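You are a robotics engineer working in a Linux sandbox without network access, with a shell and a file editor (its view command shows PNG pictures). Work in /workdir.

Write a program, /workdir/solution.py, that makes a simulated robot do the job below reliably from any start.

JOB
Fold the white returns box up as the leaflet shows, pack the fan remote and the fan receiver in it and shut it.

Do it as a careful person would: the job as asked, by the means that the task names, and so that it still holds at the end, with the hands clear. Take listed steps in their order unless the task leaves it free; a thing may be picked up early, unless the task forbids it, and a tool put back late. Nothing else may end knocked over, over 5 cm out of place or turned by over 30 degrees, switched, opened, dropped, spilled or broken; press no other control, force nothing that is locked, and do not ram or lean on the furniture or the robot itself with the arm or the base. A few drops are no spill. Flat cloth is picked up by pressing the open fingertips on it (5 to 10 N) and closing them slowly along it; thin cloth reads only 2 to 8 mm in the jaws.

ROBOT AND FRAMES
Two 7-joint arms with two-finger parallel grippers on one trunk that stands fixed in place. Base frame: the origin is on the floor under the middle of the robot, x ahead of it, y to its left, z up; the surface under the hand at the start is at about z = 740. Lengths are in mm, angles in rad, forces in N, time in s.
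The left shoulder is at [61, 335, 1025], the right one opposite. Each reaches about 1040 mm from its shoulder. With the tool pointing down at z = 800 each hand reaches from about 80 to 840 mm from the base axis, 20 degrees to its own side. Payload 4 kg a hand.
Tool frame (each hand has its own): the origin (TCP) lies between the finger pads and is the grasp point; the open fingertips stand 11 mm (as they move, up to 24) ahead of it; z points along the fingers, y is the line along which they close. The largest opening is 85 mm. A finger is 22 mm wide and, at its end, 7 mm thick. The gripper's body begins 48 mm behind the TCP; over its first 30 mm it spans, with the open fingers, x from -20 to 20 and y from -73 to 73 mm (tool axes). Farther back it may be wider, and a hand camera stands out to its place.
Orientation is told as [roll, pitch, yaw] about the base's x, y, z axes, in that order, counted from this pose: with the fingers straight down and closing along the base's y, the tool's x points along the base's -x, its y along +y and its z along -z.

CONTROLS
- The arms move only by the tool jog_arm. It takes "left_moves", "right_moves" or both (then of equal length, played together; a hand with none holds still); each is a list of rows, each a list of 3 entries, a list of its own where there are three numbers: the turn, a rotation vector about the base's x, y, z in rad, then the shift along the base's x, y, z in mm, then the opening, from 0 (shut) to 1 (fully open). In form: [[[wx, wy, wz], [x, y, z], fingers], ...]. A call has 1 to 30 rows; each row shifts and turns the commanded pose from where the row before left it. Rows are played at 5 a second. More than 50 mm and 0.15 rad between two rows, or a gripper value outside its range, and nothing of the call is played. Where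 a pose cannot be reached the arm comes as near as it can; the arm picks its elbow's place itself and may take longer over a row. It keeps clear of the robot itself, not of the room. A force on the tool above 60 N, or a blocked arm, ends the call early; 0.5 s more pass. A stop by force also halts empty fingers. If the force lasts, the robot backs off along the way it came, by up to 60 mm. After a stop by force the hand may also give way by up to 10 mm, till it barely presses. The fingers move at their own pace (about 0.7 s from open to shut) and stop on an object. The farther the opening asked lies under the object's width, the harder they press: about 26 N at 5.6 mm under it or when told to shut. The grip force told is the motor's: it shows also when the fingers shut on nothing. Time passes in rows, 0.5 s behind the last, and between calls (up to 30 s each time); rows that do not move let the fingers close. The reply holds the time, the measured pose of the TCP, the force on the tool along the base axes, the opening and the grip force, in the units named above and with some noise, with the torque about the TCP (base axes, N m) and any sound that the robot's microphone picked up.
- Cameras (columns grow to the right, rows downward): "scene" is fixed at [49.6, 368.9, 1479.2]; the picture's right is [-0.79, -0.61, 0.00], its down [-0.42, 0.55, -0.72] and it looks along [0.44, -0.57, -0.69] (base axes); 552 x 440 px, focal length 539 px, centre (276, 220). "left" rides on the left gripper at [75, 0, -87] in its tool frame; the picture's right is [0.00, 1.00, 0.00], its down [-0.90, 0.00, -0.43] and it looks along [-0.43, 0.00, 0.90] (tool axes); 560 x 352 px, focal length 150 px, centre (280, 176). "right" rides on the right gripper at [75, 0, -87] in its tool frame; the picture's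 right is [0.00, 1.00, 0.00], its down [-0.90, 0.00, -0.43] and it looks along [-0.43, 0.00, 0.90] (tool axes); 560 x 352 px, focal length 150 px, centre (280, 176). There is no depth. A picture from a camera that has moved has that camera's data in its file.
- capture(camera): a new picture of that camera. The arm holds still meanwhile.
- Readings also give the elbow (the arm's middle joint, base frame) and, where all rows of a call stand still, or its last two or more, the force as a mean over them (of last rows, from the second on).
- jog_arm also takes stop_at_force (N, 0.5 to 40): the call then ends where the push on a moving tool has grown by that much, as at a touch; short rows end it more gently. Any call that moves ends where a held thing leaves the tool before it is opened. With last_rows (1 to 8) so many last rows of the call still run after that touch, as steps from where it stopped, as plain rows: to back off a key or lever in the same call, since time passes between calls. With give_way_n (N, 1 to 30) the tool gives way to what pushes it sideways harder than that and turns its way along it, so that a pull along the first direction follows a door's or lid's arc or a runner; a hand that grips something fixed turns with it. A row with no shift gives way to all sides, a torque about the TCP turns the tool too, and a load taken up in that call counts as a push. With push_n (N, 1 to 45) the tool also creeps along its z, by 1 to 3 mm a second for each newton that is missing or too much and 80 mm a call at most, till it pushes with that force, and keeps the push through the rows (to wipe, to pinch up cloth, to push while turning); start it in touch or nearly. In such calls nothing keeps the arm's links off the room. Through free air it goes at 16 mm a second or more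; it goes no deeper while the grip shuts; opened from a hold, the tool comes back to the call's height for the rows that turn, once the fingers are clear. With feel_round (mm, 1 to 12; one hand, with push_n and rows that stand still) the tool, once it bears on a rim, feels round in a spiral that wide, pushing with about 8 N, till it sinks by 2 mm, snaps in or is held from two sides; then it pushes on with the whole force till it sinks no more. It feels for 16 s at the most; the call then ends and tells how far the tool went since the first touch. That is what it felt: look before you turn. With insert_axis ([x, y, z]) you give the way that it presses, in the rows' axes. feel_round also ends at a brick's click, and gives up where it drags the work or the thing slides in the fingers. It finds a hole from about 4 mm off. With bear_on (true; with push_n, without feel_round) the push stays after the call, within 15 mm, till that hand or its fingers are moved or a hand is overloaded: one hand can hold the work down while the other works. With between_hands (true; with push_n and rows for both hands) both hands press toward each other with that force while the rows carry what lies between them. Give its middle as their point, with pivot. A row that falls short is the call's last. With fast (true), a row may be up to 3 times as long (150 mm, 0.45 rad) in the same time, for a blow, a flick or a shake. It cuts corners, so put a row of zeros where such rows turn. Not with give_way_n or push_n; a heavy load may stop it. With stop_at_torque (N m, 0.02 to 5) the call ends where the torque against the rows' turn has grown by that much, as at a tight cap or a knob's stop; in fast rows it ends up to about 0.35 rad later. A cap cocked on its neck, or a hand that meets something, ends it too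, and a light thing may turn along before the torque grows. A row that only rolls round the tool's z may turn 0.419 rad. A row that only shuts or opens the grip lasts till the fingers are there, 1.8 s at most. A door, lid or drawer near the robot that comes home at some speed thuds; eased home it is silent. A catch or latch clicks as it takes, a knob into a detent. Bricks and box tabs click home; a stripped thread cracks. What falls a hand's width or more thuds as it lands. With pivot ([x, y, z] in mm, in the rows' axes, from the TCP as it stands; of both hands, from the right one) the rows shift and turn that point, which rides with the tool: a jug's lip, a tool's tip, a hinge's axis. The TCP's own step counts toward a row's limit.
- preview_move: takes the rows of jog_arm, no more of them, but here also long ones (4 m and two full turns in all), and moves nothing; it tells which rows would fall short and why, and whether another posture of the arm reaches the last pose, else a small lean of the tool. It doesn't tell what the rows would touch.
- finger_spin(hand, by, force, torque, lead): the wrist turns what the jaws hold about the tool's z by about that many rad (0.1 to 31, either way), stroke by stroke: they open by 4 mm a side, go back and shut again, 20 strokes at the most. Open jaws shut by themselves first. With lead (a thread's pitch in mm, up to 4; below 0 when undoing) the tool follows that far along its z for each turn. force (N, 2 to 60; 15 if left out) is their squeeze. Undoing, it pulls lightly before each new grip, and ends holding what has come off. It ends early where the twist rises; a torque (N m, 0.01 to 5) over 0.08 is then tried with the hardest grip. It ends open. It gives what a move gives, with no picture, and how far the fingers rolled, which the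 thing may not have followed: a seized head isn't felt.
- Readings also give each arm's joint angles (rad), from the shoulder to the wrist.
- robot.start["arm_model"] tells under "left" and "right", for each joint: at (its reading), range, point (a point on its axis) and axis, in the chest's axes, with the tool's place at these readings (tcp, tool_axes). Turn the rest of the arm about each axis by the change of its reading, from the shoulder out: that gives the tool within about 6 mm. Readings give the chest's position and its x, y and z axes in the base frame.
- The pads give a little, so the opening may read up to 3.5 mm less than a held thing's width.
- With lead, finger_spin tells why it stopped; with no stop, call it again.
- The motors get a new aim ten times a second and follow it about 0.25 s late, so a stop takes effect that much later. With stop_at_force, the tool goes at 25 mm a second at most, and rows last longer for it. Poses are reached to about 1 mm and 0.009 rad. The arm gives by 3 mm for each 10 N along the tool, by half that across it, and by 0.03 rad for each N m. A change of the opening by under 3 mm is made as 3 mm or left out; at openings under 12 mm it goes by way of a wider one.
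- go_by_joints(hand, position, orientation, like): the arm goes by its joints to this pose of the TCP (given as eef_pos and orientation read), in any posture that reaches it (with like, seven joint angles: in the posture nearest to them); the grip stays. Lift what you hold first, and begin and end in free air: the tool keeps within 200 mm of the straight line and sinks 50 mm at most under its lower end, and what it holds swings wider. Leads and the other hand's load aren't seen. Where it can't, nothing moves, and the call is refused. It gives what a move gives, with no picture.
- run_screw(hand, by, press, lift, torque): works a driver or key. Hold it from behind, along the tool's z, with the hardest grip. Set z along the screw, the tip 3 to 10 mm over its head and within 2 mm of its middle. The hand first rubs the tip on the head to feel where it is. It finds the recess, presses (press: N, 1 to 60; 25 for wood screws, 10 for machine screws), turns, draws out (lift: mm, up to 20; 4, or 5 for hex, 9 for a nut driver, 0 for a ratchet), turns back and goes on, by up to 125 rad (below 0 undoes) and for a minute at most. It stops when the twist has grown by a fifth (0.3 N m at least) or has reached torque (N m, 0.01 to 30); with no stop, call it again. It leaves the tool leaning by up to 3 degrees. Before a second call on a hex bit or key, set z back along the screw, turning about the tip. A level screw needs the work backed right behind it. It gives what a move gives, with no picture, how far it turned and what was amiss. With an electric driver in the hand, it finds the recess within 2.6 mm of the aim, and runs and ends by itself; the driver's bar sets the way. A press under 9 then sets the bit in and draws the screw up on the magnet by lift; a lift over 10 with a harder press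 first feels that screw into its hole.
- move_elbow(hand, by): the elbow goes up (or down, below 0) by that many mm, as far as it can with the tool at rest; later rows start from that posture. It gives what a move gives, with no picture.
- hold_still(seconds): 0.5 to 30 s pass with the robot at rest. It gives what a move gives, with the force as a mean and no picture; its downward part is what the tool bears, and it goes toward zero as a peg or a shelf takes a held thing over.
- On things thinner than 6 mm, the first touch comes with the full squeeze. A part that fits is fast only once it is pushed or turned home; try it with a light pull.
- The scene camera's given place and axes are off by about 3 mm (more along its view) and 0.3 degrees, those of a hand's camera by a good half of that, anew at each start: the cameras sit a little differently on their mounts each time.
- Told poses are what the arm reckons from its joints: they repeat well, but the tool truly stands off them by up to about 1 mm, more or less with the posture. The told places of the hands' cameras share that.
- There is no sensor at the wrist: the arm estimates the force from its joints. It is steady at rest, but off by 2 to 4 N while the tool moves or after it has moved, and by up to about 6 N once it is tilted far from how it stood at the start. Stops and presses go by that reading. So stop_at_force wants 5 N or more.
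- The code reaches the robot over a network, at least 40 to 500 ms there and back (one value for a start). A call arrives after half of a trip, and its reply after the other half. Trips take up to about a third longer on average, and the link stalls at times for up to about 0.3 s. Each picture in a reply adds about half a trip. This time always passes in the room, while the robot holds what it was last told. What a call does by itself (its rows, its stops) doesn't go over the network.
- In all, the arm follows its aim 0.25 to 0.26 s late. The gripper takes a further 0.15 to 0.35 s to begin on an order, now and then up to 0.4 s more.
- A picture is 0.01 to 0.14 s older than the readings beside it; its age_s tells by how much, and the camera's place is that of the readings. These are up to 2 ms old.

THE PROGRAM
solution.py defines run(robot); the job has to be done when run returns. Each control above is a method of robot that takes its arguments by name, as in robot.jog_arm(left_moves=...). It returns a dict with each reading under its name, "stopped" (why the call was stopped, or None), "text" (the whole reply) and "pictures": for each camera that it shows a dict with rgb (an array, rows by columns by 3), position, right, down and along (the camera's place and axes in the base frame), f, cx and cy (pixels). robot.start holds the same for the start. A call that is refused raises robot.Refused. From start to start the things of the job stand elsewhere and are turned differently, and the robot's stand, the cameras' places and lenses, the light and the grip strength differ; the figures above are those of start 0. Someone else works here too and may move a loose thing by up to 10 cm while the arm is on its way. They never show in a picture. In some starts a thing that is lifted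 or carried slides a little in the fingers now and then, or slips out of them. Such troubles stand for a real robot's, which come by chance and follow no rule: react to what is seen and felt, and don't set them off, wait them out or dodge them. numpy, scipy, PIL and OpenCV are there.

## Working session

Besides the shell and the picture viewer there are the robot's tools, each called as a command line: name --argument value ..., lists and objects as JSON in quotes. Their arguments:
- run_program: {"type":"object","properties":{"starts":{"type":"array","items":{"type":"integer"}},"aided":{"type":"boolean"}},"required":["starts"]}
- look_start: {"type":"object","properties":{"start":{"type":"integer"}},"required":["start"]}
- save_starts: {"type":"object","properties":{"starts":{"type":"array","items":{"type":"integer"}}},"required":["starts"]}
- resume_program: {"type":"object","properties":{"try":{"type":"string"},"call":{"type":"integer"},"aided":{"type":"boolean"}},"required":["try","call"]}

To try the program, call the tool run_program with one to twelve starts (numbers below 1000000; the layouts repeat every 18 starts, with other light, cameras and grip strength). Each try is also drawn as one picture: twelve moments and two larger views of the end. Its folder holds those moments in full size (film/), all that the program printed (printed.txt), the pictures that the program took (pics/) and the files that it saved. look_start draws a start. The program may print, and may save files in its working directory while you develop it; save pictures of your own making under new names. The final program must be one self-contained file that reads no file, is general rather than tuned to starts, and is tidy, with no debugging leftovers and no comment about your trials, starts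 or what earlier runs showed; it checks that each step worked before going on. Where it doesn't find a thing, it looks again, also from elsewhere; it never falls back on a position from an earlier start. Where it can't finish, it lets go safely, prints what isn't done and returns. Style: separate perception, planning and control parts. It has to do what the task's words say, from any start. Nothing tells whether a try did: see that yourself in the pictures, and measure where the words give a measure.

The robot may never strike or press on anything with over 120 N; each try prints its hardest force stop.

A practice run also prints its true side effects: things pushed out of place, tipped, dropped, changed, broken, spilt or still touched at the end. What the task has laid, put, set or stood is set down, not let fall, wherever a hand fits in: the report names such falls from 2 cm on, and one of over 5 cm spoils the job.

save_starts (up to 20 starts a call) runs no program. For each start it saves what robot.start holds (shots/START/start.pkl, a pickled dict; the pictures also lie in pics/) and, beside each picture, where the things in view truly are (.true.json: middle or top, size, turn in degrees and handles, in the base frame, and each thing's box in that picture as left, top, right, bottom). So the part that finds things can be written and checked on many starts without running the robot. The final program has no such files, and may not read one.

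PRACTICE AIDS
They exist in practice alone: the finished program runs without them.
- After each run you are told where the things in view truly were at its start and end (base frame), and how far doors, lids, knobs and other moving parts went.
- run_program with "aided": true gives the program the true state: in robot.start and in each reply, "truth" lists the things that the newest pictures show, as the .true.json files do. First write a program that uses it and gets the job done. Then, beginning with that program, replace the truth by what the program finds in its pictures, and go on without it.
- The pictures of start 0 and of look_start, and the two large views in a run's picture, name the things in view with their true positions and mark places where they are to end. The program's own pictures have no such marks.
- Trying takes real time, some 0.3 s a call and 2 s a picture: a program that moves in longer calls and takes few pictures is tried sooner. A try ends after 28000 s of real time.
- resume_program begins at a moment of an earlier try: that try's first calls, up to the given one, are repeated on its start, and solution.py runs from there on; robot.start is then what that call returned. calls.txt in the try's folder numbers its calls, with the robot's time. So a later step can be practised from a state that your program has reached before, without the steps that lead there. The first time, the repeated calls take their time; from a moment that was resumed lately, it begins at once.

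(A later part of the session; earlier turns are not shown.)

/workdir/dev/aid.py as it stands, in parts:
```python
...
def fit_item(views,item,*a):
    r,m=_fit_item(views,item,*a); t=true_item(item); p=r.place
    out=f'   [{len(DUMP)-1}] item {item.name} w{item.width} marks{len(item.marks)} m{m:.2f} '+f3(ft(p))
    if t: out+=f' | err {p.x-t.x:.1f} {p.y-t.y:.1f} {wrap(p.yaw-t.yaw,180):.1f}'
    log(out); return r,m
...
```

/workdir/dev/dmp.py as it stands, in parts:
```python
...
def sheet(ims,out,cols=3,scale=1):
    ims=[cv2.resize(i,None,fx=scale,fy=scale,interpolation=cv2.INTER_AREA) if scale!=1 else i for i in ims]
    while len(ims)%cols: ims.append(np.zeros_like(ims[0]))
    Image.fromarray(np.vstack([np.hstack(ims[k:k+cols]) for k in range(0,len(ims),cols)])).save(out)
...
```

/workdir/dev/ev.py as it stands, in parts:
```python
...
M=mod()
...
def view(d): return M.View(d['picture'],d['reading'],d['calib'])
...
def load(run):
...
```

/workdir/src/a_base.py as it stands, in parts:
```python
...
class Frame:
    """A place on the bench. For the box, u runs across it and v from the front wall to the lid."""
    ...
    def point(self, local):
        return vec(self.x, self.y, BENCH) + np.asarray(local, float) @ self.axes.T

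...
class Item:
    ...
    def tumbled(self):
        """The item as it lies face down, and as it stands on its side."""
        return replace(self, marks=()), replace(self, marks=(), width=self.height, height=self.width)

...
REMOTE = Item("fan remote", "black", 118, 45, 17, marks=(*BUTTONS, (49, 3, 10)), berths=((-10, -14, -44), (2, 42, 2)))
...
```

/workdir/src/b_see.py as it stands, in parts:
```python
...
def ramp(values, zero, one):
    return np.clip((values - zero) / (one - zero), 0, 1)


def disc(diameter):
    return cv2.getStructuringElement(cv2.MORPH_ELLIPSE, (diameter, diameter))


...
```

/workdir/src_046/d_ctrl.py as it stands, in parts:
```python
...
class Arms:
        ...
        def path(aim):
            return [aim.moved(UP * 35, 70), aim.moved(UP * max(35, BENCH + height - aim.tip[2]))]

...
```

```bash
cd /workdir && cat src/d_ctrl.py
```

```text
# ======================================================================================
# Control: the arms
# ======================================================================================

ROWS_PER_SECOND, ROWS_PER_CALL, ROW_TURN = 5, 30, 0.145
NEWTONS_PER_MM = 2.3
LAST_JOINT_SENSE = {"left": -1, "right": 1}


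class Arms:
    """Plays paths of poses and keeps track of what each hand was last told."""

    def __init__(self, robot):
        self.robot = robot
        self.reading = robot.start
        self.clicks = 0
        self.aim = {hand: self.measured(hand) for hand in HANDS}

    def measured(self, hand):
        return pose_in(self.reading, hand)

    def force(self, hand):
        return vec(*self.reading[f"{hand}_ft_force"])

    def take_up(self, hand):
        """Counts the next rows from where the hand really is, which takes out the arm's own error."""
        self.aim[hand] = self.measured(hand).opened(self.aim[hand].opening)

    def note(self, reply):
        self.reading = reply
        self.clicks += sum(line.count("click") for line in reply["text"].splitlines() if line.startswith("heard"))

    def wait(self, seconds):
        self.note(self.robot.hold_still(seconds=seconds))

    def rows(self, paths):
        """For each hand, the rows along its path and the pose after each. The hands keep in step."""
        played = {hand: [] for hand in paths}
        starts = {hand: self.aim[hand] for hand in paths}
        for index in range(max(map(len, paths.values()))):
            ends = {hand: path[min(index, len(path) - 1)] for hand, path in paths.items()}
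            turns = {hand: Rotation.from_matrix(ends[hand].axes @ starts[hand].axes.T).as_rotvec() for hand in paths}
            shifts = {hand: ends[hand].position - starts[hand].position for hand in paths}
            count = int(np.ceil(max(max(np.linalg.norm(shifts[hand]) * ROWS_PER_SECOND / ends[hand].speed,
                                        np.linalg.norm(turns[hand]) / ROW_TURN, 1) for hand in paths) - 1e-6))
            for hand, end in ends.items():
                row = [(turns[hand] / count).tolist(), (shifts[hand] / count).tolist(), end.opening / FULL_OPENING]
                for part in np.arange(1, count + 1) / count:
                    axes = Rotation.from_rotvec(turns[hand] * part).as_matrix() @ starts[hand].axes
                    played[hand].append((row, Pose(starts[hand].position + shifts[hand] * part, axes, end.opening)))
            starts = ends
        return played

    def move(self, paths, carrying=False, **options):
        """Plays a list of poses for each hand named in paths; fails if the hands don't get there.

        Card that slips off a finger ends a call like a lost load and slackens both arms. Unless
        something is carried, both hands then go back to their aims and the path goes on.
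        """
        played = self.rows(paths)
        for first in range(0, max(map(len, played.values())), ROWS_PER_CALL):
            part = {hand: rows[first:first + ROWS_PER_CALL] for hand, rows in played.items()}
            moves = {f"{hand}_moves": [row for row, _ in rows] for hand, rows in part.items()}
            try:
                self.note(self.robot.jog_arm(**moves, **options))
            except self.robot.Refused as refusal:
                raise StepFailed(f"the robot refused a move ({refusal})") from refusal
            self.aim.update({hand: rows[-1][1] for hand, rows in part.items()})
            stopped = self.reading["stopped"]
            if stopped:
                rest = {hand: [self.aim[hand]] for hand in HANDS}
                for hand in HANDS:
                    self.take_up(hand)
                slip = re.search(r"row (\d+).*held thing left", stopped)
                if carrying or not slip:
                    raise StepFailed(stopped)
                for hand, rows in played.items():
                    rest[hand] = [pose for _, pose in rows[first + int(slip[1]) - 1:]]
                return self.move(rest, **options)
        for hand in paths:
            aim, real = self.aim[hand], self.measured(hand)
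            off_turn = Rotation.from_matrix(aim.axes @ real.axes.T).magnitude()
            if np.linalg.norm(aim.position - real.position) > 35 or off_turn > 0.12:
                raise StepFailed(f"the {hand} hand did not get to its place")

    def way(self, hand, pose, height):
        """A path to a pose that crosses over with the fingertips no lower than height above the bench."""
        def raised(low):
            return low.moved(UP * max(0, BENCH + height - low.tip[2]))

        start, end = raised(self.aim[hand]), raised(pose)
        middle = replace(end, position=(start.position + end.position) / 2,
                         axes=Rotation.from_matrix([start.axes, end.axes]).mean().as_matrix())
        if start.axes[:, 0] @ end.axes[:, 0] < -0.2:
            middle = replace(middle, axes=ROOM.pose((0, 0, 0), UP, (1, 0, 0)).axes)
        return [start, middle, end, pose]

    def go(self, poses, height=85, carrying=False):
        """Brings hands through free air to poses in free air."""
        self.move({hand: self.way(hand, pose, height) for hand, pose in poses.items()}, carrying)
        for hand in poses:
            self.take_up(hand)

    def turn_cameras_ahead(self, poses):
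        """Goes to upright poses with the cameras ahead, round the way that unwinds the last joint."""
        paths = {}
        for hand, pose in poses.items():
            start = self.aim[hand]
            swing = wrap(-np.degrees(np.arctan2(start.axes[1, 0], start.axes[0, 0])))
            wound = np.degrees(self.reading[f"{hand}_joint angles"][6])
            swing = min(swing - 360, swing, swing + 360, key=lambda s: abs(wound + LAST_JOINT_SENSE[hand] * s))
            middle = replace(pose, position=(start.position + pose.position) / 2, axes=turn(UP, swing / 2) @ start.axes)
            paths[hand] = [middle, pose]
        self.move(paths)

    def press(self, hand, force):
        """Goes on down, or eases off, till a hand that bears on something presses with this force."""
        for _ in range(3):
            missing = force - self.force(hand)[2]
            if abs(missing) < 3:
                break
            self.move({hand: [self.aim[hand].moved(-UP * np.clip(0.9 * missing / NEWTONS_PER_MM, -14, 10), 30)]})

    def lower(self, hand, pose):
        """Goes gently down to a pose; returns by how much a touch kept the hand above it."""
        self.take_up(hand)
        with suppress(StepFailed):
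            self.move({hand: [pose.moved(0, 25)]}, carrying=True, stop_at_force=10)
        return (self.measured(hand).position - pose.position)[2]

    def set_opening(self, hand, opening):
        self.move({hand: [self.aim[hand].opened(opening)] * 4})

    def lift(self, hands, height=130):
        """Takes hands straight up off the work, gently at first."""
        def path(aim):
            return [aim.moved(UP * 35, 70), aim.moved(UP * max(35, BENCH + height - aim.tip[2]))]

        self.move({hand: path(self.aim[hand]) for hand in hands})
        for hand in hands:
            self.take_up(hand)


# ======================================================================================
# Control: what the hands do with the card and the items
# ======================================================================================

def fingertip(frame, hand, place, lean, speed=TRAVEL_SPEED):
    """Shut jaws at a place, leaning to their own side to leave room for the other hand."""
    return frame.pose(place, leaning(OWN_SIDE[hand], lean), AHEAD, speed=speed)


class Section:
    """Poses of open jaws in the upright plane across a crease; the outer finger's pad does the work.

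    s runs outward from the crease and z upward from the bench.
    """

    def __init__(self, frame, crease, outward, camera, opening):
        self.frame, self.camera, self.opening = frame, camera, opening
        self.crease, self.outward = vec(*crease, 0), vec(*outward, 0)

    def at(self, s, z, speed=TRAVEL_SPEED, lean=4.5, opening=None):
        opening = self.opening if opening is None else opening
        side = np.sign(np.cross(-UP, self.camera) @ self.outward)
        return self.frame.pose(self.crease + s * self.outward + z * UP, leaning(self.outward, lean), self.camera,
                               opening, (0, side * opening / 2), speed)

    def arc(self, radius, angle, speed, lean=4.5):
        """The fingertip on the outer face of a panel that stands at this angle."""
        s = radius * cos(angle) + HALF_CARD * sin(angle)
        z = radius * sin(angle) + HALF_CARD * (1 - cos(angle)) + np.interp(angle, (150, 170), (0, 1.5))
        return self.at(s, z, speed, lean)

    def moved(self, shift):
        return Section(self.frame.moved(shift), self.crease[:2], self.outward[:2], self.camera, self.opening)


def slide_card(arms, tracks):
    """Slides the card under fingertips that follow their tracks."""
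    arms.go({hand: track[0].moved(UP * 30) for hand, track in tracks.items()}, height=150)
    arms.move({hand: [track[0].moved(0, 50)] + [pose.moved(0, 100) for pose in track] for hand, track in tracks.items()})
    arms.lift(list(tracks), 150)


def pin_card(arms, hand, frame, v, lean):
    """Holds the card down on the bench with a fingertip."""
    arms.go({hand: fingertip(frame, hand, (0, v, 18), lean)}, height=100)
    arms.move({hand: [fingertip(frame, hand, (0, v, -13), lean, 50)]})
    if arms.force(hand)[2] < 15:
        raise StepFailed("the finger found nothing to hold down")


def pry_up(arms, hand, section, length):
    """Starts a flat panel's fold, so that a finger fits under it; the finger ends just outside its edge.

    The pad presses on the edge and carries it up by friction, while the other hand, which pins the
    card, leans against the push. Returns the section, moved by as much as the card has given way.
    """
    holder = OTHER[hand]
    pinned, before = arms.aim[holder], arms.measured(holder).position
    braced = pinned.moved(section.frame.axes @ section.outward * 4.5)
    radius = length - 12.5
    arms.go({hand: section.at(length + 8, 10)}, height=80)
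    arms.move({hand: [section.at(length + 7, -1, 40), section.at(radius, -1, 30)]
               + [section.at(radius * cos(a), radius * sin(a), 16) for a in (10, 22, 35, 48)],
               holder: [pinned, braced]})
    arms.move({hand: [section.at(length + 7, 23, 60)], holder: [pinned]})
    return section.moved(1.15 * (arms.measured(holder).position - before))


def reach_under(arms, hand, section, length, flat):
    """Brings the finger down just outside a panel, which is pried up first if it lies flat."""
    if flat:
        section = pry_up(arms, hand, section, length)
    else:
        arms.go({hand: section.at(length + 8, 10)}, height=80)
    arms.move({hand: [section.at(length + 6, 2, 70)]})
    return section


def fold_over(arms, hand, section, radius, angle, dwell, lean=lambda angle: 4.5):
    """Folds a panel over to an angle and holds it there, since it springs about half way back."""
    arms.move({hand: [section.at(radius, 2 + 7.5 * sin(lean(0) - 4.5), 40, lean(0))]
               + [section.arc(radius, a, 35, lean(a)) for a in (15, 30, 45)]
               + [section.arc(radius, a, 60, lean(a)) for a in np.linspace(62, angle, 6)]})
    if dwell:
        arms.wait(dwell)
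    arms.move({hand: [section.arc(radius, a, 90, lean(a)) for a in np.linspace(angle, 90, 4)[1:]]
               + [section.at(30, radius, 90, lean(90)), section.at(30, 85, lean=lean(90))]})


def fold_side(arms, frame, su, dwell, flat):
    section = Section(frame, (su * HALF_WIDTH, 30), (su, 0), OWN_SIDE["right"], FULL_OPENING)
    fold_over(arms, "right", reach_under(arms, "right", section, WALL, flat), WALL - 11, 150, dwell)


def fold_wing(arms, frame, su, dwell, flat):
    section = Section(frame, (su * LID_HALF_WIDTH, 226), (su, 0), OWN_SIDE["right"], FULL_OPENING)
    fold_over(arms, "right", reach_under(arms, "right", section, TUCK, flat), TUCK - 11, 174, dwell)


def fold_flap(arms, frame, angle):
    """Folds the flap, which already stands off the bench."""
    section = Section(frame, (0, FLAP_CREASE), (0, 1), AHEAD, 40)
    arms.go({"right": section.at(TUCK + 10, 12, lean=20)})
    arms.move({"right": [section.at(TUCK + 8, 4, 60, 20)]})
    fold_over(arms, "right", section, TUCK - 11, angle, 0, lambda a: np.interp(a, (0, 60, 130), (20, 10, 25)))


def fold_ear(arms, hand, frame, su, sv, dwell):
    """Sweeps an ear right round against its side, from where it springs back to a right angle.

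    The finger pushes low down, where it turns the ear and not the side.
    """
    def at(angle, z=13, speed=110):
        along = vec(-su * sin(angle), sv * cos(angle), 0)
        push = vec(-su * cos(angle), -sv * sin(angle), 0)
        standoff = HALF_CARD + 11 * abs(push[0]) + 10 * abs(push[1])
        back = vec(su * np.interp(angle, (0, 120), (0.1, 0)), sv * np.interp(angle, (-30, 90), (0.1, 0.32)), 1)
        return frame.pose(vec(su * 89, sv * EAR_CREASE, z) + 44 * along - standoff * push, back, AHEAD, speed=speed)

    arms.go({hand: at(-32, speed=TRAVEL_SPEED)})
    arms.move({hand: [at(a) for a in np.linspace(0, 178, 9)] + [at(178)]})
    if dwell:
        arms.wait(dwell)
    arms.move({hand: [at(a) for a in np.linspace(178, 60, 6)[1:]] + [at(60, 85, TRAVEL_SPEED)]})


def straighten_side(arms, frame, su, past, dwell):
    """Pushes a side that leans outward back to past mm beyond upright."""
    def at(u, z, speed):
        return frame.pose((su * u, -45, z), leaning(OWN_SIDE["left"], 15), AHEAD, 0, (FINGER_HALF_WIDTH * su, 0), speed)

    arms.go({"left": at(122, 36, TRAVEL_SPEED)})
    arms.move({"left": [at(HALF_WIDTH + HALF_CARD - past, 36, 70)]})
    if dwell:
        arms.wait(dwell)
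    arms.move({"left": [at(110, 36, 100), at(110, 85, TRAVEL_SPEED)]})


def raise_front_wall(arms, frame, flat):
    """Gets under the inner wall, raises the front wall by it and starts the roll over the ears."""
    edge = Section(frame, (0, FRONT_TOP - WALL_TOP / 2), (0, -1), AHEAD, 50)
    edge = reach_under(arms, "left", edge, INNER_WALL + WALL_TOP / 2, flat)
    wall = Section(edge.frame, (0, -HALF_DEPTH), (0, -1), AHEAD, 50)

    def over_top(angle, speed):
        return wall.at(-3.5 - 35 * sin(angle), 56 + 35 * cos(angle), speed, 25)

    arms.move({"left": [edge.at(43 * cos(a), 43 * sin(a), 30) for a in (3, 12, 22, 35, 48, 60)]})
    arms.move({"left": [wall.at(87 * cos(a), 87 * sin(a), 60, lean) for a, lean in ((38, 12), (52, 20), (68, 25), (85, 25))]})
    arms.move({"left": [over_top(a, 60) for a in (20, 45, 70, 95, 120)]})
    arms.move({"left": [over_top(a, 90) for a in (90, 60, 30)] + [wall.at(54, 105, 120, 25), wall.at(100, 105, lean=25)]})


def roll_inner_wall(arms, frame):
    """One finger stands the front wall up while the other rolls the inner wall down and squeezes it."""
    wall = Section(frame, (0, -HALF_DEPTH), (0, -1), AHEAD, 60)
    arms.go({"left": wall.at(118, 34, lean=35)}, height=80)
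    arms.move({"left": [wall.at(64, 34, 80, 35), wall.at(HALF_CARD, 32, 60, 35)]})
    for z, lean, opening in ((28, 24, 52), (23, 12, 43), (18, 0, 34), (16, 0, 24), (14, 0, 16), (14, 0, 8)):
        arms.move({"left": [wall.at(HALF_CARD, z, 60, lean, opening)]})
    arms.wait(4)


def lock_front_wall(arms, frame):
    """With the jaws astride the rolled wall, presses its tabs into their slots till both have clicked.

    The hand leans so that its palm bears on the wall's top. Shutting the jaws brings the tabs
    over the slots; opening them under the load lets the tabs go in.
    """
    def astride(z, opening, speed=30):
        return frame.pose((-30, -EAR_CREASE, z), leaning(-AHEAD, 42), AHEAD, opening, speed=speed)

    def open_under_load():
        aim = arms.aim["left"].opened(16)
        arms.move({"left": [aim.moved(-UP * 0.3 * step) for step in range(1, 6)]})

    arms.move({"left": [frame.pose((0, -EAR_CREASE, z), UP, AHEAD, 20) for z in (16, 18, 20)]
               + [astride(18, 20, TRAVEL_SPEED), astride(-6, 20)]})
    for _ in range(3):
        arms.press("left", 50)
        arms.wait(2)
        arms.press("left", 18)
        arms.set_opening("left", 0)
        arms.press("left", 47)
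        open_under_load()
        if arms.clicks >= TABS:
            break
    arms.wait(2)
    arms.move({"left": [astride(20, 16), *[astride(20, 30)] * 3, astride(95, 30, 100)]})


def raise_back_wall(arms, frame):
    """Gets a finger under the flap, stands the back wall up by the lid, and lays the lid back."""
    edge = Section(frame, (0, FLAP_CREASE), (0, 1), AHEAD, 60)
    wall = Section(frame, (0, HALF_DEPTH), (0, 1), AHEAD, 60)
    way_up = [(200, 9, 40), (193, 20, 40), (187, 36, 35), (183, 52, 30), (180, 68, 20), (180, 82, 15), (180, 98, 15)]
    way_down = [(180, 82, 15), (182, 68, 20), (186, 52, 25), (192, 36, 35), (200, 22, 45), (205, 10, 55),
                (290, 15, 55), (320, 25, 35)]

    def swing(stations, speed):
        return [wall.at(r * cos(a), HALF_CARD + r * sin(a), speed, lean) for r, a, lean in stations]

    pry_up(arms, "right", edge, TUCK)
    arms.move({"right": [edge.at(52, 7, 120, 40), edge.at(8, 7, 60, 40)]})
    arms.move({"right": swing(way_up[:2], 80) + swing(way_up[2:], 120)})
    arms.move({"right": swing(way_down, 120)})


class Closing:
    """Shuts the lid: the right hand brings it over, the left hand tucks the flap in.

    The right jaws are open: one finger bears on the lid while the other backs the box.
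    """
    TUCK_RISE = 27

    def __init__(self, arms, frame):
        self.arms, self.frame = arms, frame

    def right(self, v, z, lean, opening=FULL_OPENING, speed=120):
        return self.frame.pose((0, v, z), leaning(OWN_SIDE["right"], lean), AHEAD, opening, (0, -opening / 2), speed)

    def left(self, v, z, speed=120):
        side = OWN_SIDE["left"]
        return self.frame.pose((0, v, z), leaning(side, 18), side, 0, (-FINGER_HALF_WIDTH, 0), speed)

    def behind_wall(self, radius, angle, opening=FULL_OPENING):
        return self.right(HALF_DEPTH + radius * cos(angle) + 7 * sin(angle),
                          HALF_CARD + radius * sin(angle) - 7 * cos(angle), 47, opening)

    @staticmethod
    def lid_point(distance, rise, standoff=0.0):
        """v and z of a point on the lid when that stands rise degrees above level."""
        return vec(HALF_DEPTH - distance * cos(rise) + standoff * sin(rise),
                   HALF_CARD + WALL + distance * sin(rise) + standoff * cos(rise))

    def on_lid(self, rise, speed=80):
        distance = np.interp(rise, (0, 13, 27, 42), (81.5, 79.5, 77, 74.5))
        lean = min(50, rise + 7.5)
        return self.right(*self.lid_point(distance, rise, HALF_CARD + 7.5 * max(0, sin(rise - lean))), lean, speed=speed)

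    def on_flap(self, rise, angle, distance=32, speed=50):
        slope = angle - rise
        offset = vec(-distance * cos(slope) - HALF_CARD * sin(slope), -distance * sin(slope) + HALF_CARD * cos(slope))
        return self.left(*(self.lid_point(LID_DEPTH, rise) + offset), speed)

    def bring_over(self):
        self.arms.go({"left": self.left(-95, 30), "right": self.right(315, 32, 45, 30)}, height=130)
        self.arms.move({"left": [self.left(-79, 30, 60)],
                        "right": [self.right(258, 32, 45, 30), self.behind_wall(180, 17, 30),
                                  self.behind_wall(175, 28, 30), self.behind_wall(165, 42), self.behind_wall(150, 58)]})
        self.arms.move({"right": [self.behind_wall(138, 75), *map(self.on_lid, (90, 70, 55))]})
        self.arms.move({"left": [self.left(-130, 35), self.left(-130, 140)], "right": [self.on_lid(50), self.on_lid(42)]})

    def tuck_flap(self):
        rise = self.TUCK_RISE
        self.arms.move({"right": [self.on_lid(35), self.on_lid(rise)]})
        self.arms.move({"left": [self.on_flap(rise, 15, 36, 120)] + [self.on_flap(rise, a) for a in (45, 65, 80, 95, 114)]})
        self.arms.move({"left": [self.on_flap(20, 112), self.left(-62, 64, 40)],
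                        "right": [self.on_lid(20, 40), self.on_lid(13, 40)]})
        self.arms.move({"left": [self.left(-105, 68), self.left(-130, 140)]})

    def reach_lid(self):
        self.arms.go({"right": self.on_lid(self.TUCK_RISE)}, height=130)
        self.arms.move({"right": [self.on_lid(13, 40)]})

    def press_shut(self, dwell):
        self.arms.move({"right": [self.on_lid(6, 40), self.on_lid(-0.5, 40)]})
        self.arms.wait(dwell)

    def let_go(self):
        aim = self.arms.aim["right"]
        self.arms.move({"right": [aim.moved(self.frame.axes @ shift, speed) for shift, speed in
                                  (((0, 8, 15), 30), ((0, 60, 60), 60), ((0, 130, 130), TRAVEL_SPEED))]})


def is_held(arms, item):
    return abs(arms.measured("left").opening - item.width) < 4


def pick_up(arms, transfer):
    """Goes down from the hover and takes the item."""
    wide = transfer.grip.opened(transfer.hover.opening)
    arms.move({"left": [wide.moved(UP * (transfer.hover.position - wide.position))]})
    if arms.lower("left", wide) > 4:
        raise StepFailed(f"the fingers do not get down beside the {transfer.item.name}")
    arms.set_opening("left", transfer.grip.opening)
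    if not is_held(arms, transfer.item):
        raise StepFailed(f"the {transfer.item.name} is not in the jaws")


def carry(arms, transfer):
    """Carries the held item over and sets it down. If that fails, it goes back to where it lay."""
    item = transfer.item
    try:
        arms.move({"left": [transfer.way[0].moved(0, 70), *transfer.way[1:]]}, carrying=True)
        if arms.lower("left", transfer.release) > 8 or not is_held(arms, item):
            raise StepFailed(f"the {item.name} did not get down to its place")
    except StepFailed:
        arms.wait(1)
        if is_held(arms, item):
            arms.go({"left": transfer.grip.moved(UP * 30)}, HIGH_CARRY + 10, carrying=True)
            arms.lower("left", transfer.grip)
        raise
    arms.set_opening("left", item.width + 6)
    arms.lift(["left"], 90)
```

```bash
cd /workdir && cat dev/ev.py dev/dmp.py dev/x3.py build.sh; sed -n 55,100p runs/047_start19/log.txt
```

```text
import sys,types,time,pickle,numpy as np,cv2
sys.path.insert(0,'/workdir/dev')
from dmp import *
def mod():
    M=types.ModuleType('m'); sys.modules['m']=M
    exec(compile(''.join(open(f'/workdir/src/{n}.py').read() for n in('a_base','b_see','c_plan')),'sol','exec'),M.__dict__); return M
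M=mod()
def true_box(TR,lid_down=False):
    ang={k:(TR[k]['now'] if k in TR and 'now' in TR[k] else 0.) for k in M.PANELS}
    sh=dict(zip(M.PANELS,M.Box(M.ROOM,ang,lid_down).outlines())); P=[];Q=[]; last=max(x['t'] for x in TR.values())
    for k,x in TR.items():
        if x['t']==last and k in('front wall','back wall','lid','flap','far side','near side','inner wall','wall top','box'):
            P.append(sh['base' if k=='box' else k].mean(0)[:2]); Q.append(x['centre'][:2])
    if len(P)<3: return None
    P=np.array(P);Q=np.array(Q,float); p=P-P.mean(0); q=Q-Q.mean(0)
    yaw=np.degrees(np.arctan2((p[:,0]*q[:,1]-p[:,1]*q[:,0]).sum(),(p*q).sum()))%360
    o=Q.mean(0)-M.turn(M.UP,yaw)[:2,:2]@P.mean(0)
    return M.Box(M.Frame(o[0],o[1],yaw),ang,lid_down)
def view(d): return M.View(d['picture'],d['reading'],d['calib'])
_load=load
def load(run):
    D=_load(run); n=int(run.split('start')[1])
    for h in M.HANDS:
        E=[d for d in D if d['hand']==h]; c=[d['cal'] for d in E if d.get('cal')]
        if c: e=M.Calibration(*c[0])
        elif E:
            st=pickle.load(open(f"/workdir/shots/{n}/start.pkl",'rb')) if n<18 else {'pictures':{h:E[0]['picture']}}
            e=M.calibrate([st['pictures'][h],E[0]['picture']],E[0]['reading'],h)
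        for d in E: d['calib']=e
    return D
def short(k): return ''.join(w[0] for w in k.split()).upper() if k not in('lid','flap','front wall') else {'front wall':'FRONT'}.get(k,k.upper())
def overlay(d,v,box):
    c=M.Comparison(v,v.card,v.position+v.axes[:,2]*np.array([[100.],[101]]),999)
    r=c.drawing(M.box_shapes(box,v.position))
    im=np.dstack([v.card,r,r])*255*(0.35+0.65*v.seen[...,None])
    return np.uint8(im)[:250]
import pickle,sys,numpy as np,cv2
from PIL import Image
def load(run): return pickle.load(open(f'/workdir/runs/{run}/dump.pkl','rb'))
def sheet(ims,out,cols=3,scale=1):
    ims=[cv2.resize(i,None,fx=scale,fy=scale,interpolation=cv2.INTER_AREA) if scale!=1 else i for i in ims]
    while len(ims)%cols: ims.append(np.zeros_like(ims[0]))
    Image.fromarray(np.vstack([np.hstack(ims[k:k+cols]) for k in range(0,len(ims),cols)])).save(out)
def label(im,t):
    im=np.ascontiguousarray(im).copy(); cv2.putText(im,t,(4,16),0,.55,(0,0,0),3); cv2.putText(im,t,(4,16),0,.55,(0,255,255),1); return im
if __name__=='__main__':
    D=load(sys.argv[1]); idx=list(map(int,sys.argv[2:])) or range(len(D))
    if len(sys.argv)==2: print(' | '.join(f"{i} {d['step']} {d['hand'][0]}" for i,d in enumerate(D)))
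    else: sheet([label(D[i]['picture']['rgb'],f"{i} {D[i]['step']} {D[i]['hand']}") for i in idx],'/workdir/v/s.png')

DROPS={'fan receiver':-62,'fan remote':-90}
_carry_item=carry
def carry(arms,t):
    v=DROPS.pop(t.item.name,None)
    if v is None: return _carry_item(arms,t)
    over=t.way[3].moved(JOB[0].frame.axes@(0,v-BEFORE_BOX,0))
    arms.move({'left':t.way[:4]+[over]},carrying=True); arms.set_opening('left',t.item.width+14); arms.wait(1)
    print(t.item.name,JOB[0].frame.local(TR[t.item.name]['centre']).round(),TR[t.item.name]['yaw'],TR[t.item.name].get('tilt'))
    raise StepFailed('injected drop')
JOB=[]; HOOK['before']=JOB.append
#!/bin/bash
# build.sh dev [run call [extra.py]] | final
cd /workdir
S="src/a_base.py src/b_see.py src/c_plan.py src/d_ctrl.py src/e_job.py"
case $1 in
 dev) if [ -n "$2" ] && [ "$2" != - ]; then R="RESUME_AT=('$2',$3)"; else R="RESUME_AT=None"; fi; cat $S <(echo; echo $R) dev/aid.py $4 > solution.py;;
 final) cat $S > solution.py;;
esac
python3 -m py_compile solution.py && wc -l solution.py
   [10] box 481.7 14.2 180.9 m0.74 BW=25 | err -0.4 0.1 -0.1 FFE+88 NFE+89 (0.8s)
   #227 t474 go 
   [11] item fan receiver w50 marks1 m0.00 (571 72 180) | err 111.1 10.0 19.0
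   [11] item fan receiver w50 marks0 m0.39 (465 51 184) | err 5.0 -10.8 22.9
   [11] item fan receiver w18 marks0 m0.59 (461 63 184) | err 0.6 1.2 23.0
   #229 t479 go 
   [12] item fan remote w45 marks6 m0.40 (495 156 8) | err -0.2 -4.6 0.3
   #231 t482 go 
   [13] item fan remote w45 marks6 m0.44 (495 160 9) | err 0.1 -0.5 0.6
   #233 t486 go 
   #234 t489 slide_card l:e(4 4 9) F(-1 9 19) BW=25
   #235 t491 lift 
   #236 t493 go 
   #237 t495 go 
   [14] box 484.4 -17.9 180.5 m0.75  | err 0.8 -1.5 0.1 NFE+89 (0.7s)
  -> False
STEP pack fan remote try2 #238 t495
   #239 t499 go FFE=90
   #240 t501 go 
   [15] box 483.5 -16.2 180.2 m0.72 BW=26 | err -0.2 0.2 -0.1 NFE+89 (1.0s)
   #242 t504 go 
   [16] item fan receiver w50 marks1 m0.01 (568 34 190) | err 103.5 22.1 2.2
   [16] item fan receiver w50 marks0 m0.83 (464 12 188) | err 0.4 0.1 -0.1
   [16] item fan receiver w18 marks0 m0.42 (463 7 188) | err -0.6 -4.5 0.1
   #244 t508 go 
   [17] item fan remote w45 marks6 m0.47 (495 161 8) | err 0.3 0.1 0.4
   #246 t511 go 
   [18] item fan remote w45 marks6 m0.28 (475 158 369) | err -20.4 -2.6 0.8
  failed: the fan remote does not stay where it was seen
  -> None
   #248 t515 set_opening 
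   #249 t516 lift 
   #250 t518 lift 
STEP pack fan remote try3 #250 t518
   #251 t519 go 
   #252 t521 go 
   [19] box 483.7 -16.5 180.2 m0.72 BW=26 | err -0.0 -0.1 -0.1 NFE+89 (0.9s)
   #254 t523 go 
   [20] item fan receiver w50 marks1 m0.02 (569 22 184) | err 104.5 9.8 -4.3
   [20] item fan receiver w50 marks0 m0.74 (465 13 188) | err 0.5 1.0 0.1
   [20] item fan receiver w18 marks0 m0.43 (460 25 188) | err -3.7 12.9 0.4
   #256 t528 go 
   [21] item fan remote w45 marks6 m0.47 (495 161 8) | err 0.0 -0.0 0.4
   #258 t531 go 
   [22] item fan remote w45 marks6 m0.27 (474 158 369) | err -20.7 -2.6 0.8
  failed: the fan remote does not stay where it was seen
```

```bash
cd /workdir && sed -n 36,54p runs/047_start19/log.txt; python3 dev/dmp.py 047_start19 12 13 17 18 && cat dev/aid.py
```

```text
  -> True
STEP pack fan remote try0 #210 t444
   #211 t449 go 
   [8] item fan remote w45 marks6 m0.72 (571 279 -0) | err -0.9 0.3 -0.4
   #213 t452 go 
   [9] item fan remote w45 marks6 m0.73 (572 280 -0) | err -0.2 0.6 -0.4
   #215 t455 pick_up 
   #216 t456 lower 
   #217 t458 set_opening 
   #218 t461 carry 
   #219 t463 set_opening 
  failed: injected drop
  -> None
   #221 t466 set_opening 
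   #222 t468 lift 
   #223 t469 lift 
STEP pack fan remote try1 #223 t469
   #224 t470 go 
   #225 t472 go 


# ---- development overlay: logging against the truth (where there is any), picture dump, resume
import pickle, time, builtins, sys as _sys
LOG=open('log.txt','w')
def log(*a): builtins.print(*a,file=LOG,flush=True)
NAMES={'left side':'far side','right side':'near side','left back ear':'far back ear','right back ear':'near back ear','left front ear':'far front ear','right front ear':'near front ear','left lid wing':'far wing','right lid wing':'near wing','lid flap':'flap'}
TR={}; DUMP=[]; OLD={}; CALL=[0]; STEP=['']; RESUME=None; HOOK={}
def take_truth(rep):
    for x in rep.get('truth') or []:
        n=x['name'].replace('white returns box','').strip() or 'box'; x['t']=CALL[0]; TR[NAMES.get(n,n)]=x
def true_angles(): return {k:(TR[k]['now'] if k in TR and 'now' in TR[k] else 0.) for k in PANELS}
def true_box(lid_down=False):
    if not TR: return None
    ang=true_angles(); sh=dict(zip(PANELS,Box(ROOM,ang,lid_down).outlines())); P=[];Q=[]
    last=max(x['t'] for x in TR.values())
    for k,x in TR.items():
        if x['t']==last and k in('front wall','back wall','lid','flap','far side','near side','inner wall','wall top','box'):
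            P.append(sh['base' if k=='box' else k].mean(0)[:2]); Q.append(x['centre'][:2])
    if len(P)<3: return None
    P=np.array(P);Q=np.array(Q,float); p=P-P.mean(0); q=Q-Q.mean(0)
    yaw=np.degrees(np.arctan2((p[:,0]*q[:,1]-p[:,1]*q[:,0]).sum(),(p*q).sum()))%360
    o=Q.mean(0)-turn(UP,yaw)[:2,:2]@P.mean(0)
    return Box(Frame(o[0],o[1],yaw),ang,lid_down)
def true_item(item):
    t=TR.get(item.name); return t and Frame(t['centre'][0],t['centre'][1],t['yaw']+90)
def short(k): return ''.join(w[0] for w in k.split()).upper() if k not in('lid','flap','front wall') else {'front wall':'FRONT'}.get(k,k.upper())
def f3(v): return '('+' '.join(f'{x:.0f}' for x in v)+')'
def ft(f): return f and (f.x,f.y,f.yaw)
def bt(b): return b and (ft(b.frame),b.angles,b.lid_down)
class Spy:
    def __init__(s,r): s.r=r; s.start=r.start; s.Refused=r.Refused; take_truth(r.start)
    def __getattr__(s,n):
        def call(**k):
            rep=getattr(s.r,n)(**k); CALL[0]+=1; take_truth(rep)
            if rep.get('stopped'): log('   STOP',rep['stopped'][:90])
            for l in rep.get('text','').split('\n'):
                if l.startswith('heard') and n!='jog_arm': log('   ',l)
            return rep
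        return call
def changes():
    return ' '.join(f'{short(k)}={a:.0f}' for k,a in true_angles().items() if abs(a-OLD.get(k,0))>0.8 and not OLD.update({k:a}))
_move=Arms.move
def move(s,paths,carrying=False,**k):
    try: _move(s,paths,carrying,**k)
    except StepFailed as e: log('   FAIL',e); raise
    finally:
        f=_sys._getframe(1)
        out=f"   #{CALL[0]} t{s.reading['time']:.0f} {f.f_code.co_name}"
        for h in HANDS:
            m=s.measured(h); e=m.position-s.aim[h].position
            if np.abs(e).max()>2.5 or np.abs(s.force(h)).max()>6: out+=f" {h[0]}:e{f3(e)} F{f3(s.force(h))}"
        log(out,changes(),*[l for l in s.reading['text'].split('\n') if l.startswith('heard')])
Arms.move=move
_carry=Job.carry_out
def carry_out(s,step,*a):
    def wrapped(attempt,*a):
        STEP[0]=step.__name__+' '+' '.join(getattr(x,'name',x) for x in a); c=s.scene
        log(f"STEP {STEP[0]} try{attempt} #{CALL[0]} t{s.arms.reading['time']:.0f}")
        pickle.dump(dict(step=STEP[0],box=bt(c.box),work=ft(s.work),places={i.name:p and ft(p.place) for i,p in c.items.items()},pinned=s.pinned,aim={h:tuple(vars(p).values()) for h,p in s.arms.aim.items()},
            clicks=s.arms.clicks,mount={h:tuple(vars(x).values()) for h,x in c.calibrations.items() if x},clutter=c.clutter,outcomes=c.outcomes,reading={k:v for k,v in s.arms.reading.items() if k not in('pictures','truth')}),open(f'state_{CALL[0]}.pkl','wb'))
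        r=None
        try: r=step(attempt,*a); return r
        except StepFailed as e: r=None; log('  failed:',e); print('  failed:',str(e)[:80]); raise
        except Exception:
            import traceback; log(traceback.format_exc()); raise
        finally:
            log('  ->',r)
            if not r: print('retry',STEP[0],attempt,'#',CALL[0])
    _carry(s,wrapped,*a)
Job.carry_out=carry_out
_picture=Scene.picture
def picture(s,hand):
    p=_picture(s,hand)
    DUMP.append(dict(step=STEP[0],hand=hand,call=CALL[0],picture=p,reading={k:v for k,v in s.arms.reading.items() if k not in('pictures','truth','text','arm_model')},truth=pickle.loads(pickle.dumps(TR)),
        box=bt(s.box),cal=s.calibrations.get(hand) and tuple(vars(s.calibrations[hand]).values()),outcomes=s.outcomes))
    return p
Scene.picture=picture
_fit_box=fit_box
def fit_box(view,guesses,creases):
    t0=time.time(); b,m=_fit_box(view,guesses,creases); t=true_box(b.lid_down); f=b.frame
    DUMP[-1].update(guesses=[bt(g) for g in guesses],creases=creases,found=bt(b))
    out=f'   [{len(DUMP)-1}] box {f.x:.1f} {f.y:.1f} {f.yaw:.1f} m{m:.2f} '+' '.join(f'{short(k)}={b.angles[k]:.0f}' for k in creases)
    if t: out+=f' | err {f.x-t.frame.x:.1f} {f.y-t.frame.y:.1f} {wrap(f.yaw-t.frame.yaw):.1f} '+' '.join(f'{short(k)}{b.angles[k]-t.angles[k]:+.0f}' for k in PANELS if abs(b.angles[k]-t.angles[k])>3)
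    log(out,f'({time.time()-t0:.1f}s)'); return b,m
_fit_item=fit_item
def fit_item(views,item,*a):
    r,m=_fit_item(views,item,*a); t=true_item(item); p=r.place
    out=f'   [{len(DUMP)-1}] item {item.name} w{item.width} marks{len(item.marks)} m{m:.2f} '+f3(ft(p))
    if t: out+=f' | err {p.x-t.x:.1f} {p.y-t.y:.1f} {wrap(p.yaw-t.yaw,180):.1f}'
    log(out); return r,m
_mme=measure_mount_error
def measure_mount_error(*a):
    e=_mme(*a); log('   mount',a[2],None if e is None else e.round(1)); return e
_wf=work_frame
def work_frame(c):
    w=_wf(c); t=TR.get('box leaflet'); log('   work',w,'leaflet',t and (t['centre'],t['yaw'])); return w
if RESUME_AT:
    _steps=Job.steps
    def steps(s):
        st=pickle.load(open(f'/workdir/runs/{RESUME_AT[0]}/state_{RESUME_AT[1]}.pkl','rb')); c=s.scene; CALL[0]=RESUME_AT[1]
        c.box=Box(Frame(*st['box'][0]),*st['box'][1:]); s.work=Frame(*st['work']); c.items={i:i.at(Frame(*st['places'][i.name])) for i in ITEMS}
        s.pinned=st['pinned']; s.arms.aim={h:Pose(*p) for h,p in st['aim'].items()}; s.arms.clicks=st['clicks']; c.calibrations={h:Calibration(*x) for h,x in st['mount'].items()}; c.clutter=st['clutter']; c.outcomes=st['outcomes']
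        all_=_steps(s); names=[x[1].__name__+' '+' '.join(getattr(y,'name',y) for y in x[2:]) for x in all_]
        if 'before' in HOOK: HOOK['before'](s)
        return all_[names.index(st['step']):HOOK.get('end')]
    Job.steps=steps
_sinit=Scene.__init__
def sinit(s,arms):
    if RESUME_AT: arms.robot.start=dict(arms.robot.start,pictures={'left':None,'right':None})
    _sinit(s,arms)
Scene.__init__=sinit
_init=Arms.__init__
def init(s,robot):
    if RESUME_AT and 'left_eef_pos' not in robot.start:
        robot.start=dict(robot.start,**pickle.load(open(f'/workdir/runs/{RESUME_AT[0]}/state_{RESUME_AT[1]}.pkl','rb'))['reading'])
    _init(s,robot)
Arms.__init__=init
_run=run
def run(robot):
    t0=time.time()
    try: _run(Spy(robot))
    finally:
        pickle.dump(DUMP,open('dump.pkl','wb')); print('real',round(time.time()-t0),'angles',' '.join(f'{short(k)}={a:.0f}' for k,a in true_angles().items() if TR))
```

View /workdir/v/s.png

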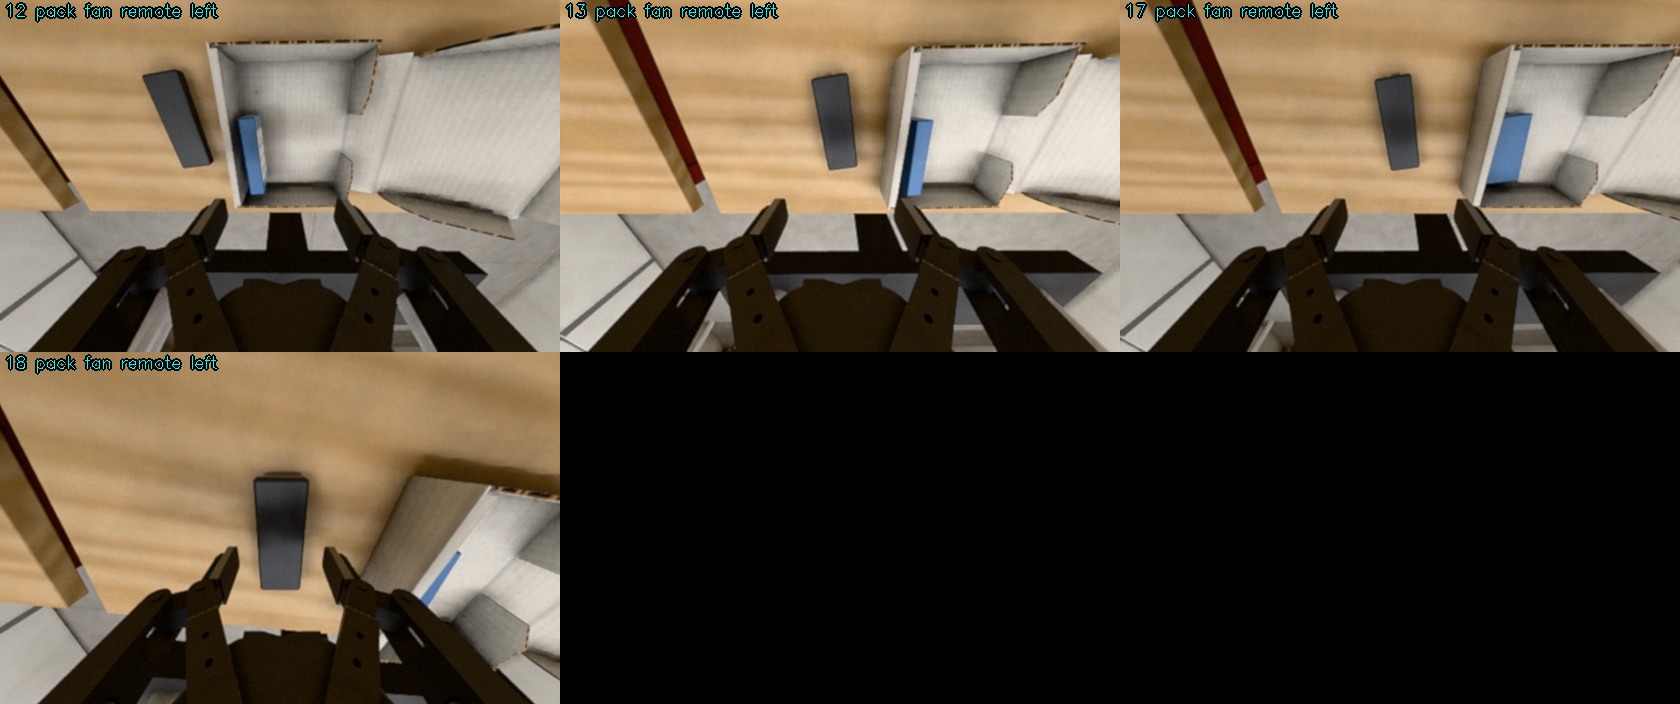

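```bash
cd /workdir && ls runs | tail -22 && cat > dev/v21.py <<'EOF'
import sys; sys.path.insert(0,'/workdir/dev')
from ev import *
import glob,os
def black2(v,d,lo,hi):
    rgb=np.float32(d['picture']['rgb']); light=rgb.mean(2)
    bp=light/(cv2.dilate(light,M.disc(11))+1)
    return v.not_wood*np.maximum(M.ramp(bp,0.8,0.45),M.ramp(v.brightness,hi,lo))*M.ramp(v.warmth,-0.9,-0.55)
D=load('047_start19')
ims=[]
for i in (9,12,13,17,18):
    d=D[i]; row=[d['picture']['rgb'][:250]]
    for name,args in (('old',None),('.4/.65',(0.4,0.65)),('.5/.75',(0.5,0.75))):
        v=view(d)
        if args: v.black=black2(v,d,*args)
        row.append(np.uint8(np.dstack([v.black*v.seen]*3)*255)[:250])
        t=d['truth']['fan remote']; fr=M.Frame(*d['box'][0]); out=f'{i} {name:7}'
        for k,area in ((M.REMOTE,M.ITEM_AREA),*((p,fr.point(M.TUMBLE_AREA)) for p in M.REMOTE.tumbled())):
            r,m=M.fit_item([v],k,area); out+=f' | m{m:.2f} e{r.place.x-t["centre"][0]:.0f},{r.place.y-t["centre"][1]:.0f}'
        print(out)
    ims+=row[:3]
sheet(ims,'/workdir/v/s.png',3,0.8)
EOF
python3 dev/v21.py
```

```text
041_start6
041_start8
042_start0
042_start1
042_start10
042_start11
042_start12
042_start7
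043_start18
043_start19
043_start20
043_start22
043_start27
043_start28
043_start30
043_start31
043_start33
043_start34
044_start31
045_start19
046_start19
047_start19
9 old     | m0.73 e-0,1 | m0.43 e-2,-0 | m0.52 e-17,8
9 .4/.65  | m0.73 e-0,0 | m0.40 e-1,-1 | m0.49 e-0,8
9 .5/.75  | m0.73 e-0,0 | m0.41 e-1,-1 | m0.50 e-0,8
12 old     | m0.40 e-0,-5 | m0.59 e-1,-5 | m0.51 e-43,-84
12 .4/.65  | m0.25 e-67,-93 | m0.46 e-1,-4 | m0.26 e-74,-171
12 .5/.75  | m0.25 e-67,-93 | m0.43 e-1,-4 | m0.22 e-75,-170
13 old     | m0.44 e0,-1 | m0.81 e-0,-0 | m0.32 e-44,-77
13 .4/.65  | m0.12 e-215,13 | m0.65 e-1,-0 | m0.40 e-4,-12
13 .5/.75  | m0.12 e-215,13 | m0.64 e-1,-0 | m0.41 e-4,-12
17 old     | m0.47 e0,0 | m0.84 e-1,0 | m0.13 e-73,-181
17 .4/.65  | m0.12 e-215,16 | m0.65 e-1,0 | m0.17 e-74,-149
17 .5/.75  | m0.12 e-215,16 | m0.63 e-1,0 | m0.12 e-77,-154
18 old     | m0.28 e-20,-3 | m0.55 e-2,-0 | m-0.00 e-11,-110
18 .4/.65  | m0.32 e-49,-7 | m0.44 e-2,0 | m0.35 e11,-5
18 .5/.75  | m0.02 e-1,70 | m0.40 e-2,0 | m0.34 e9,9
```

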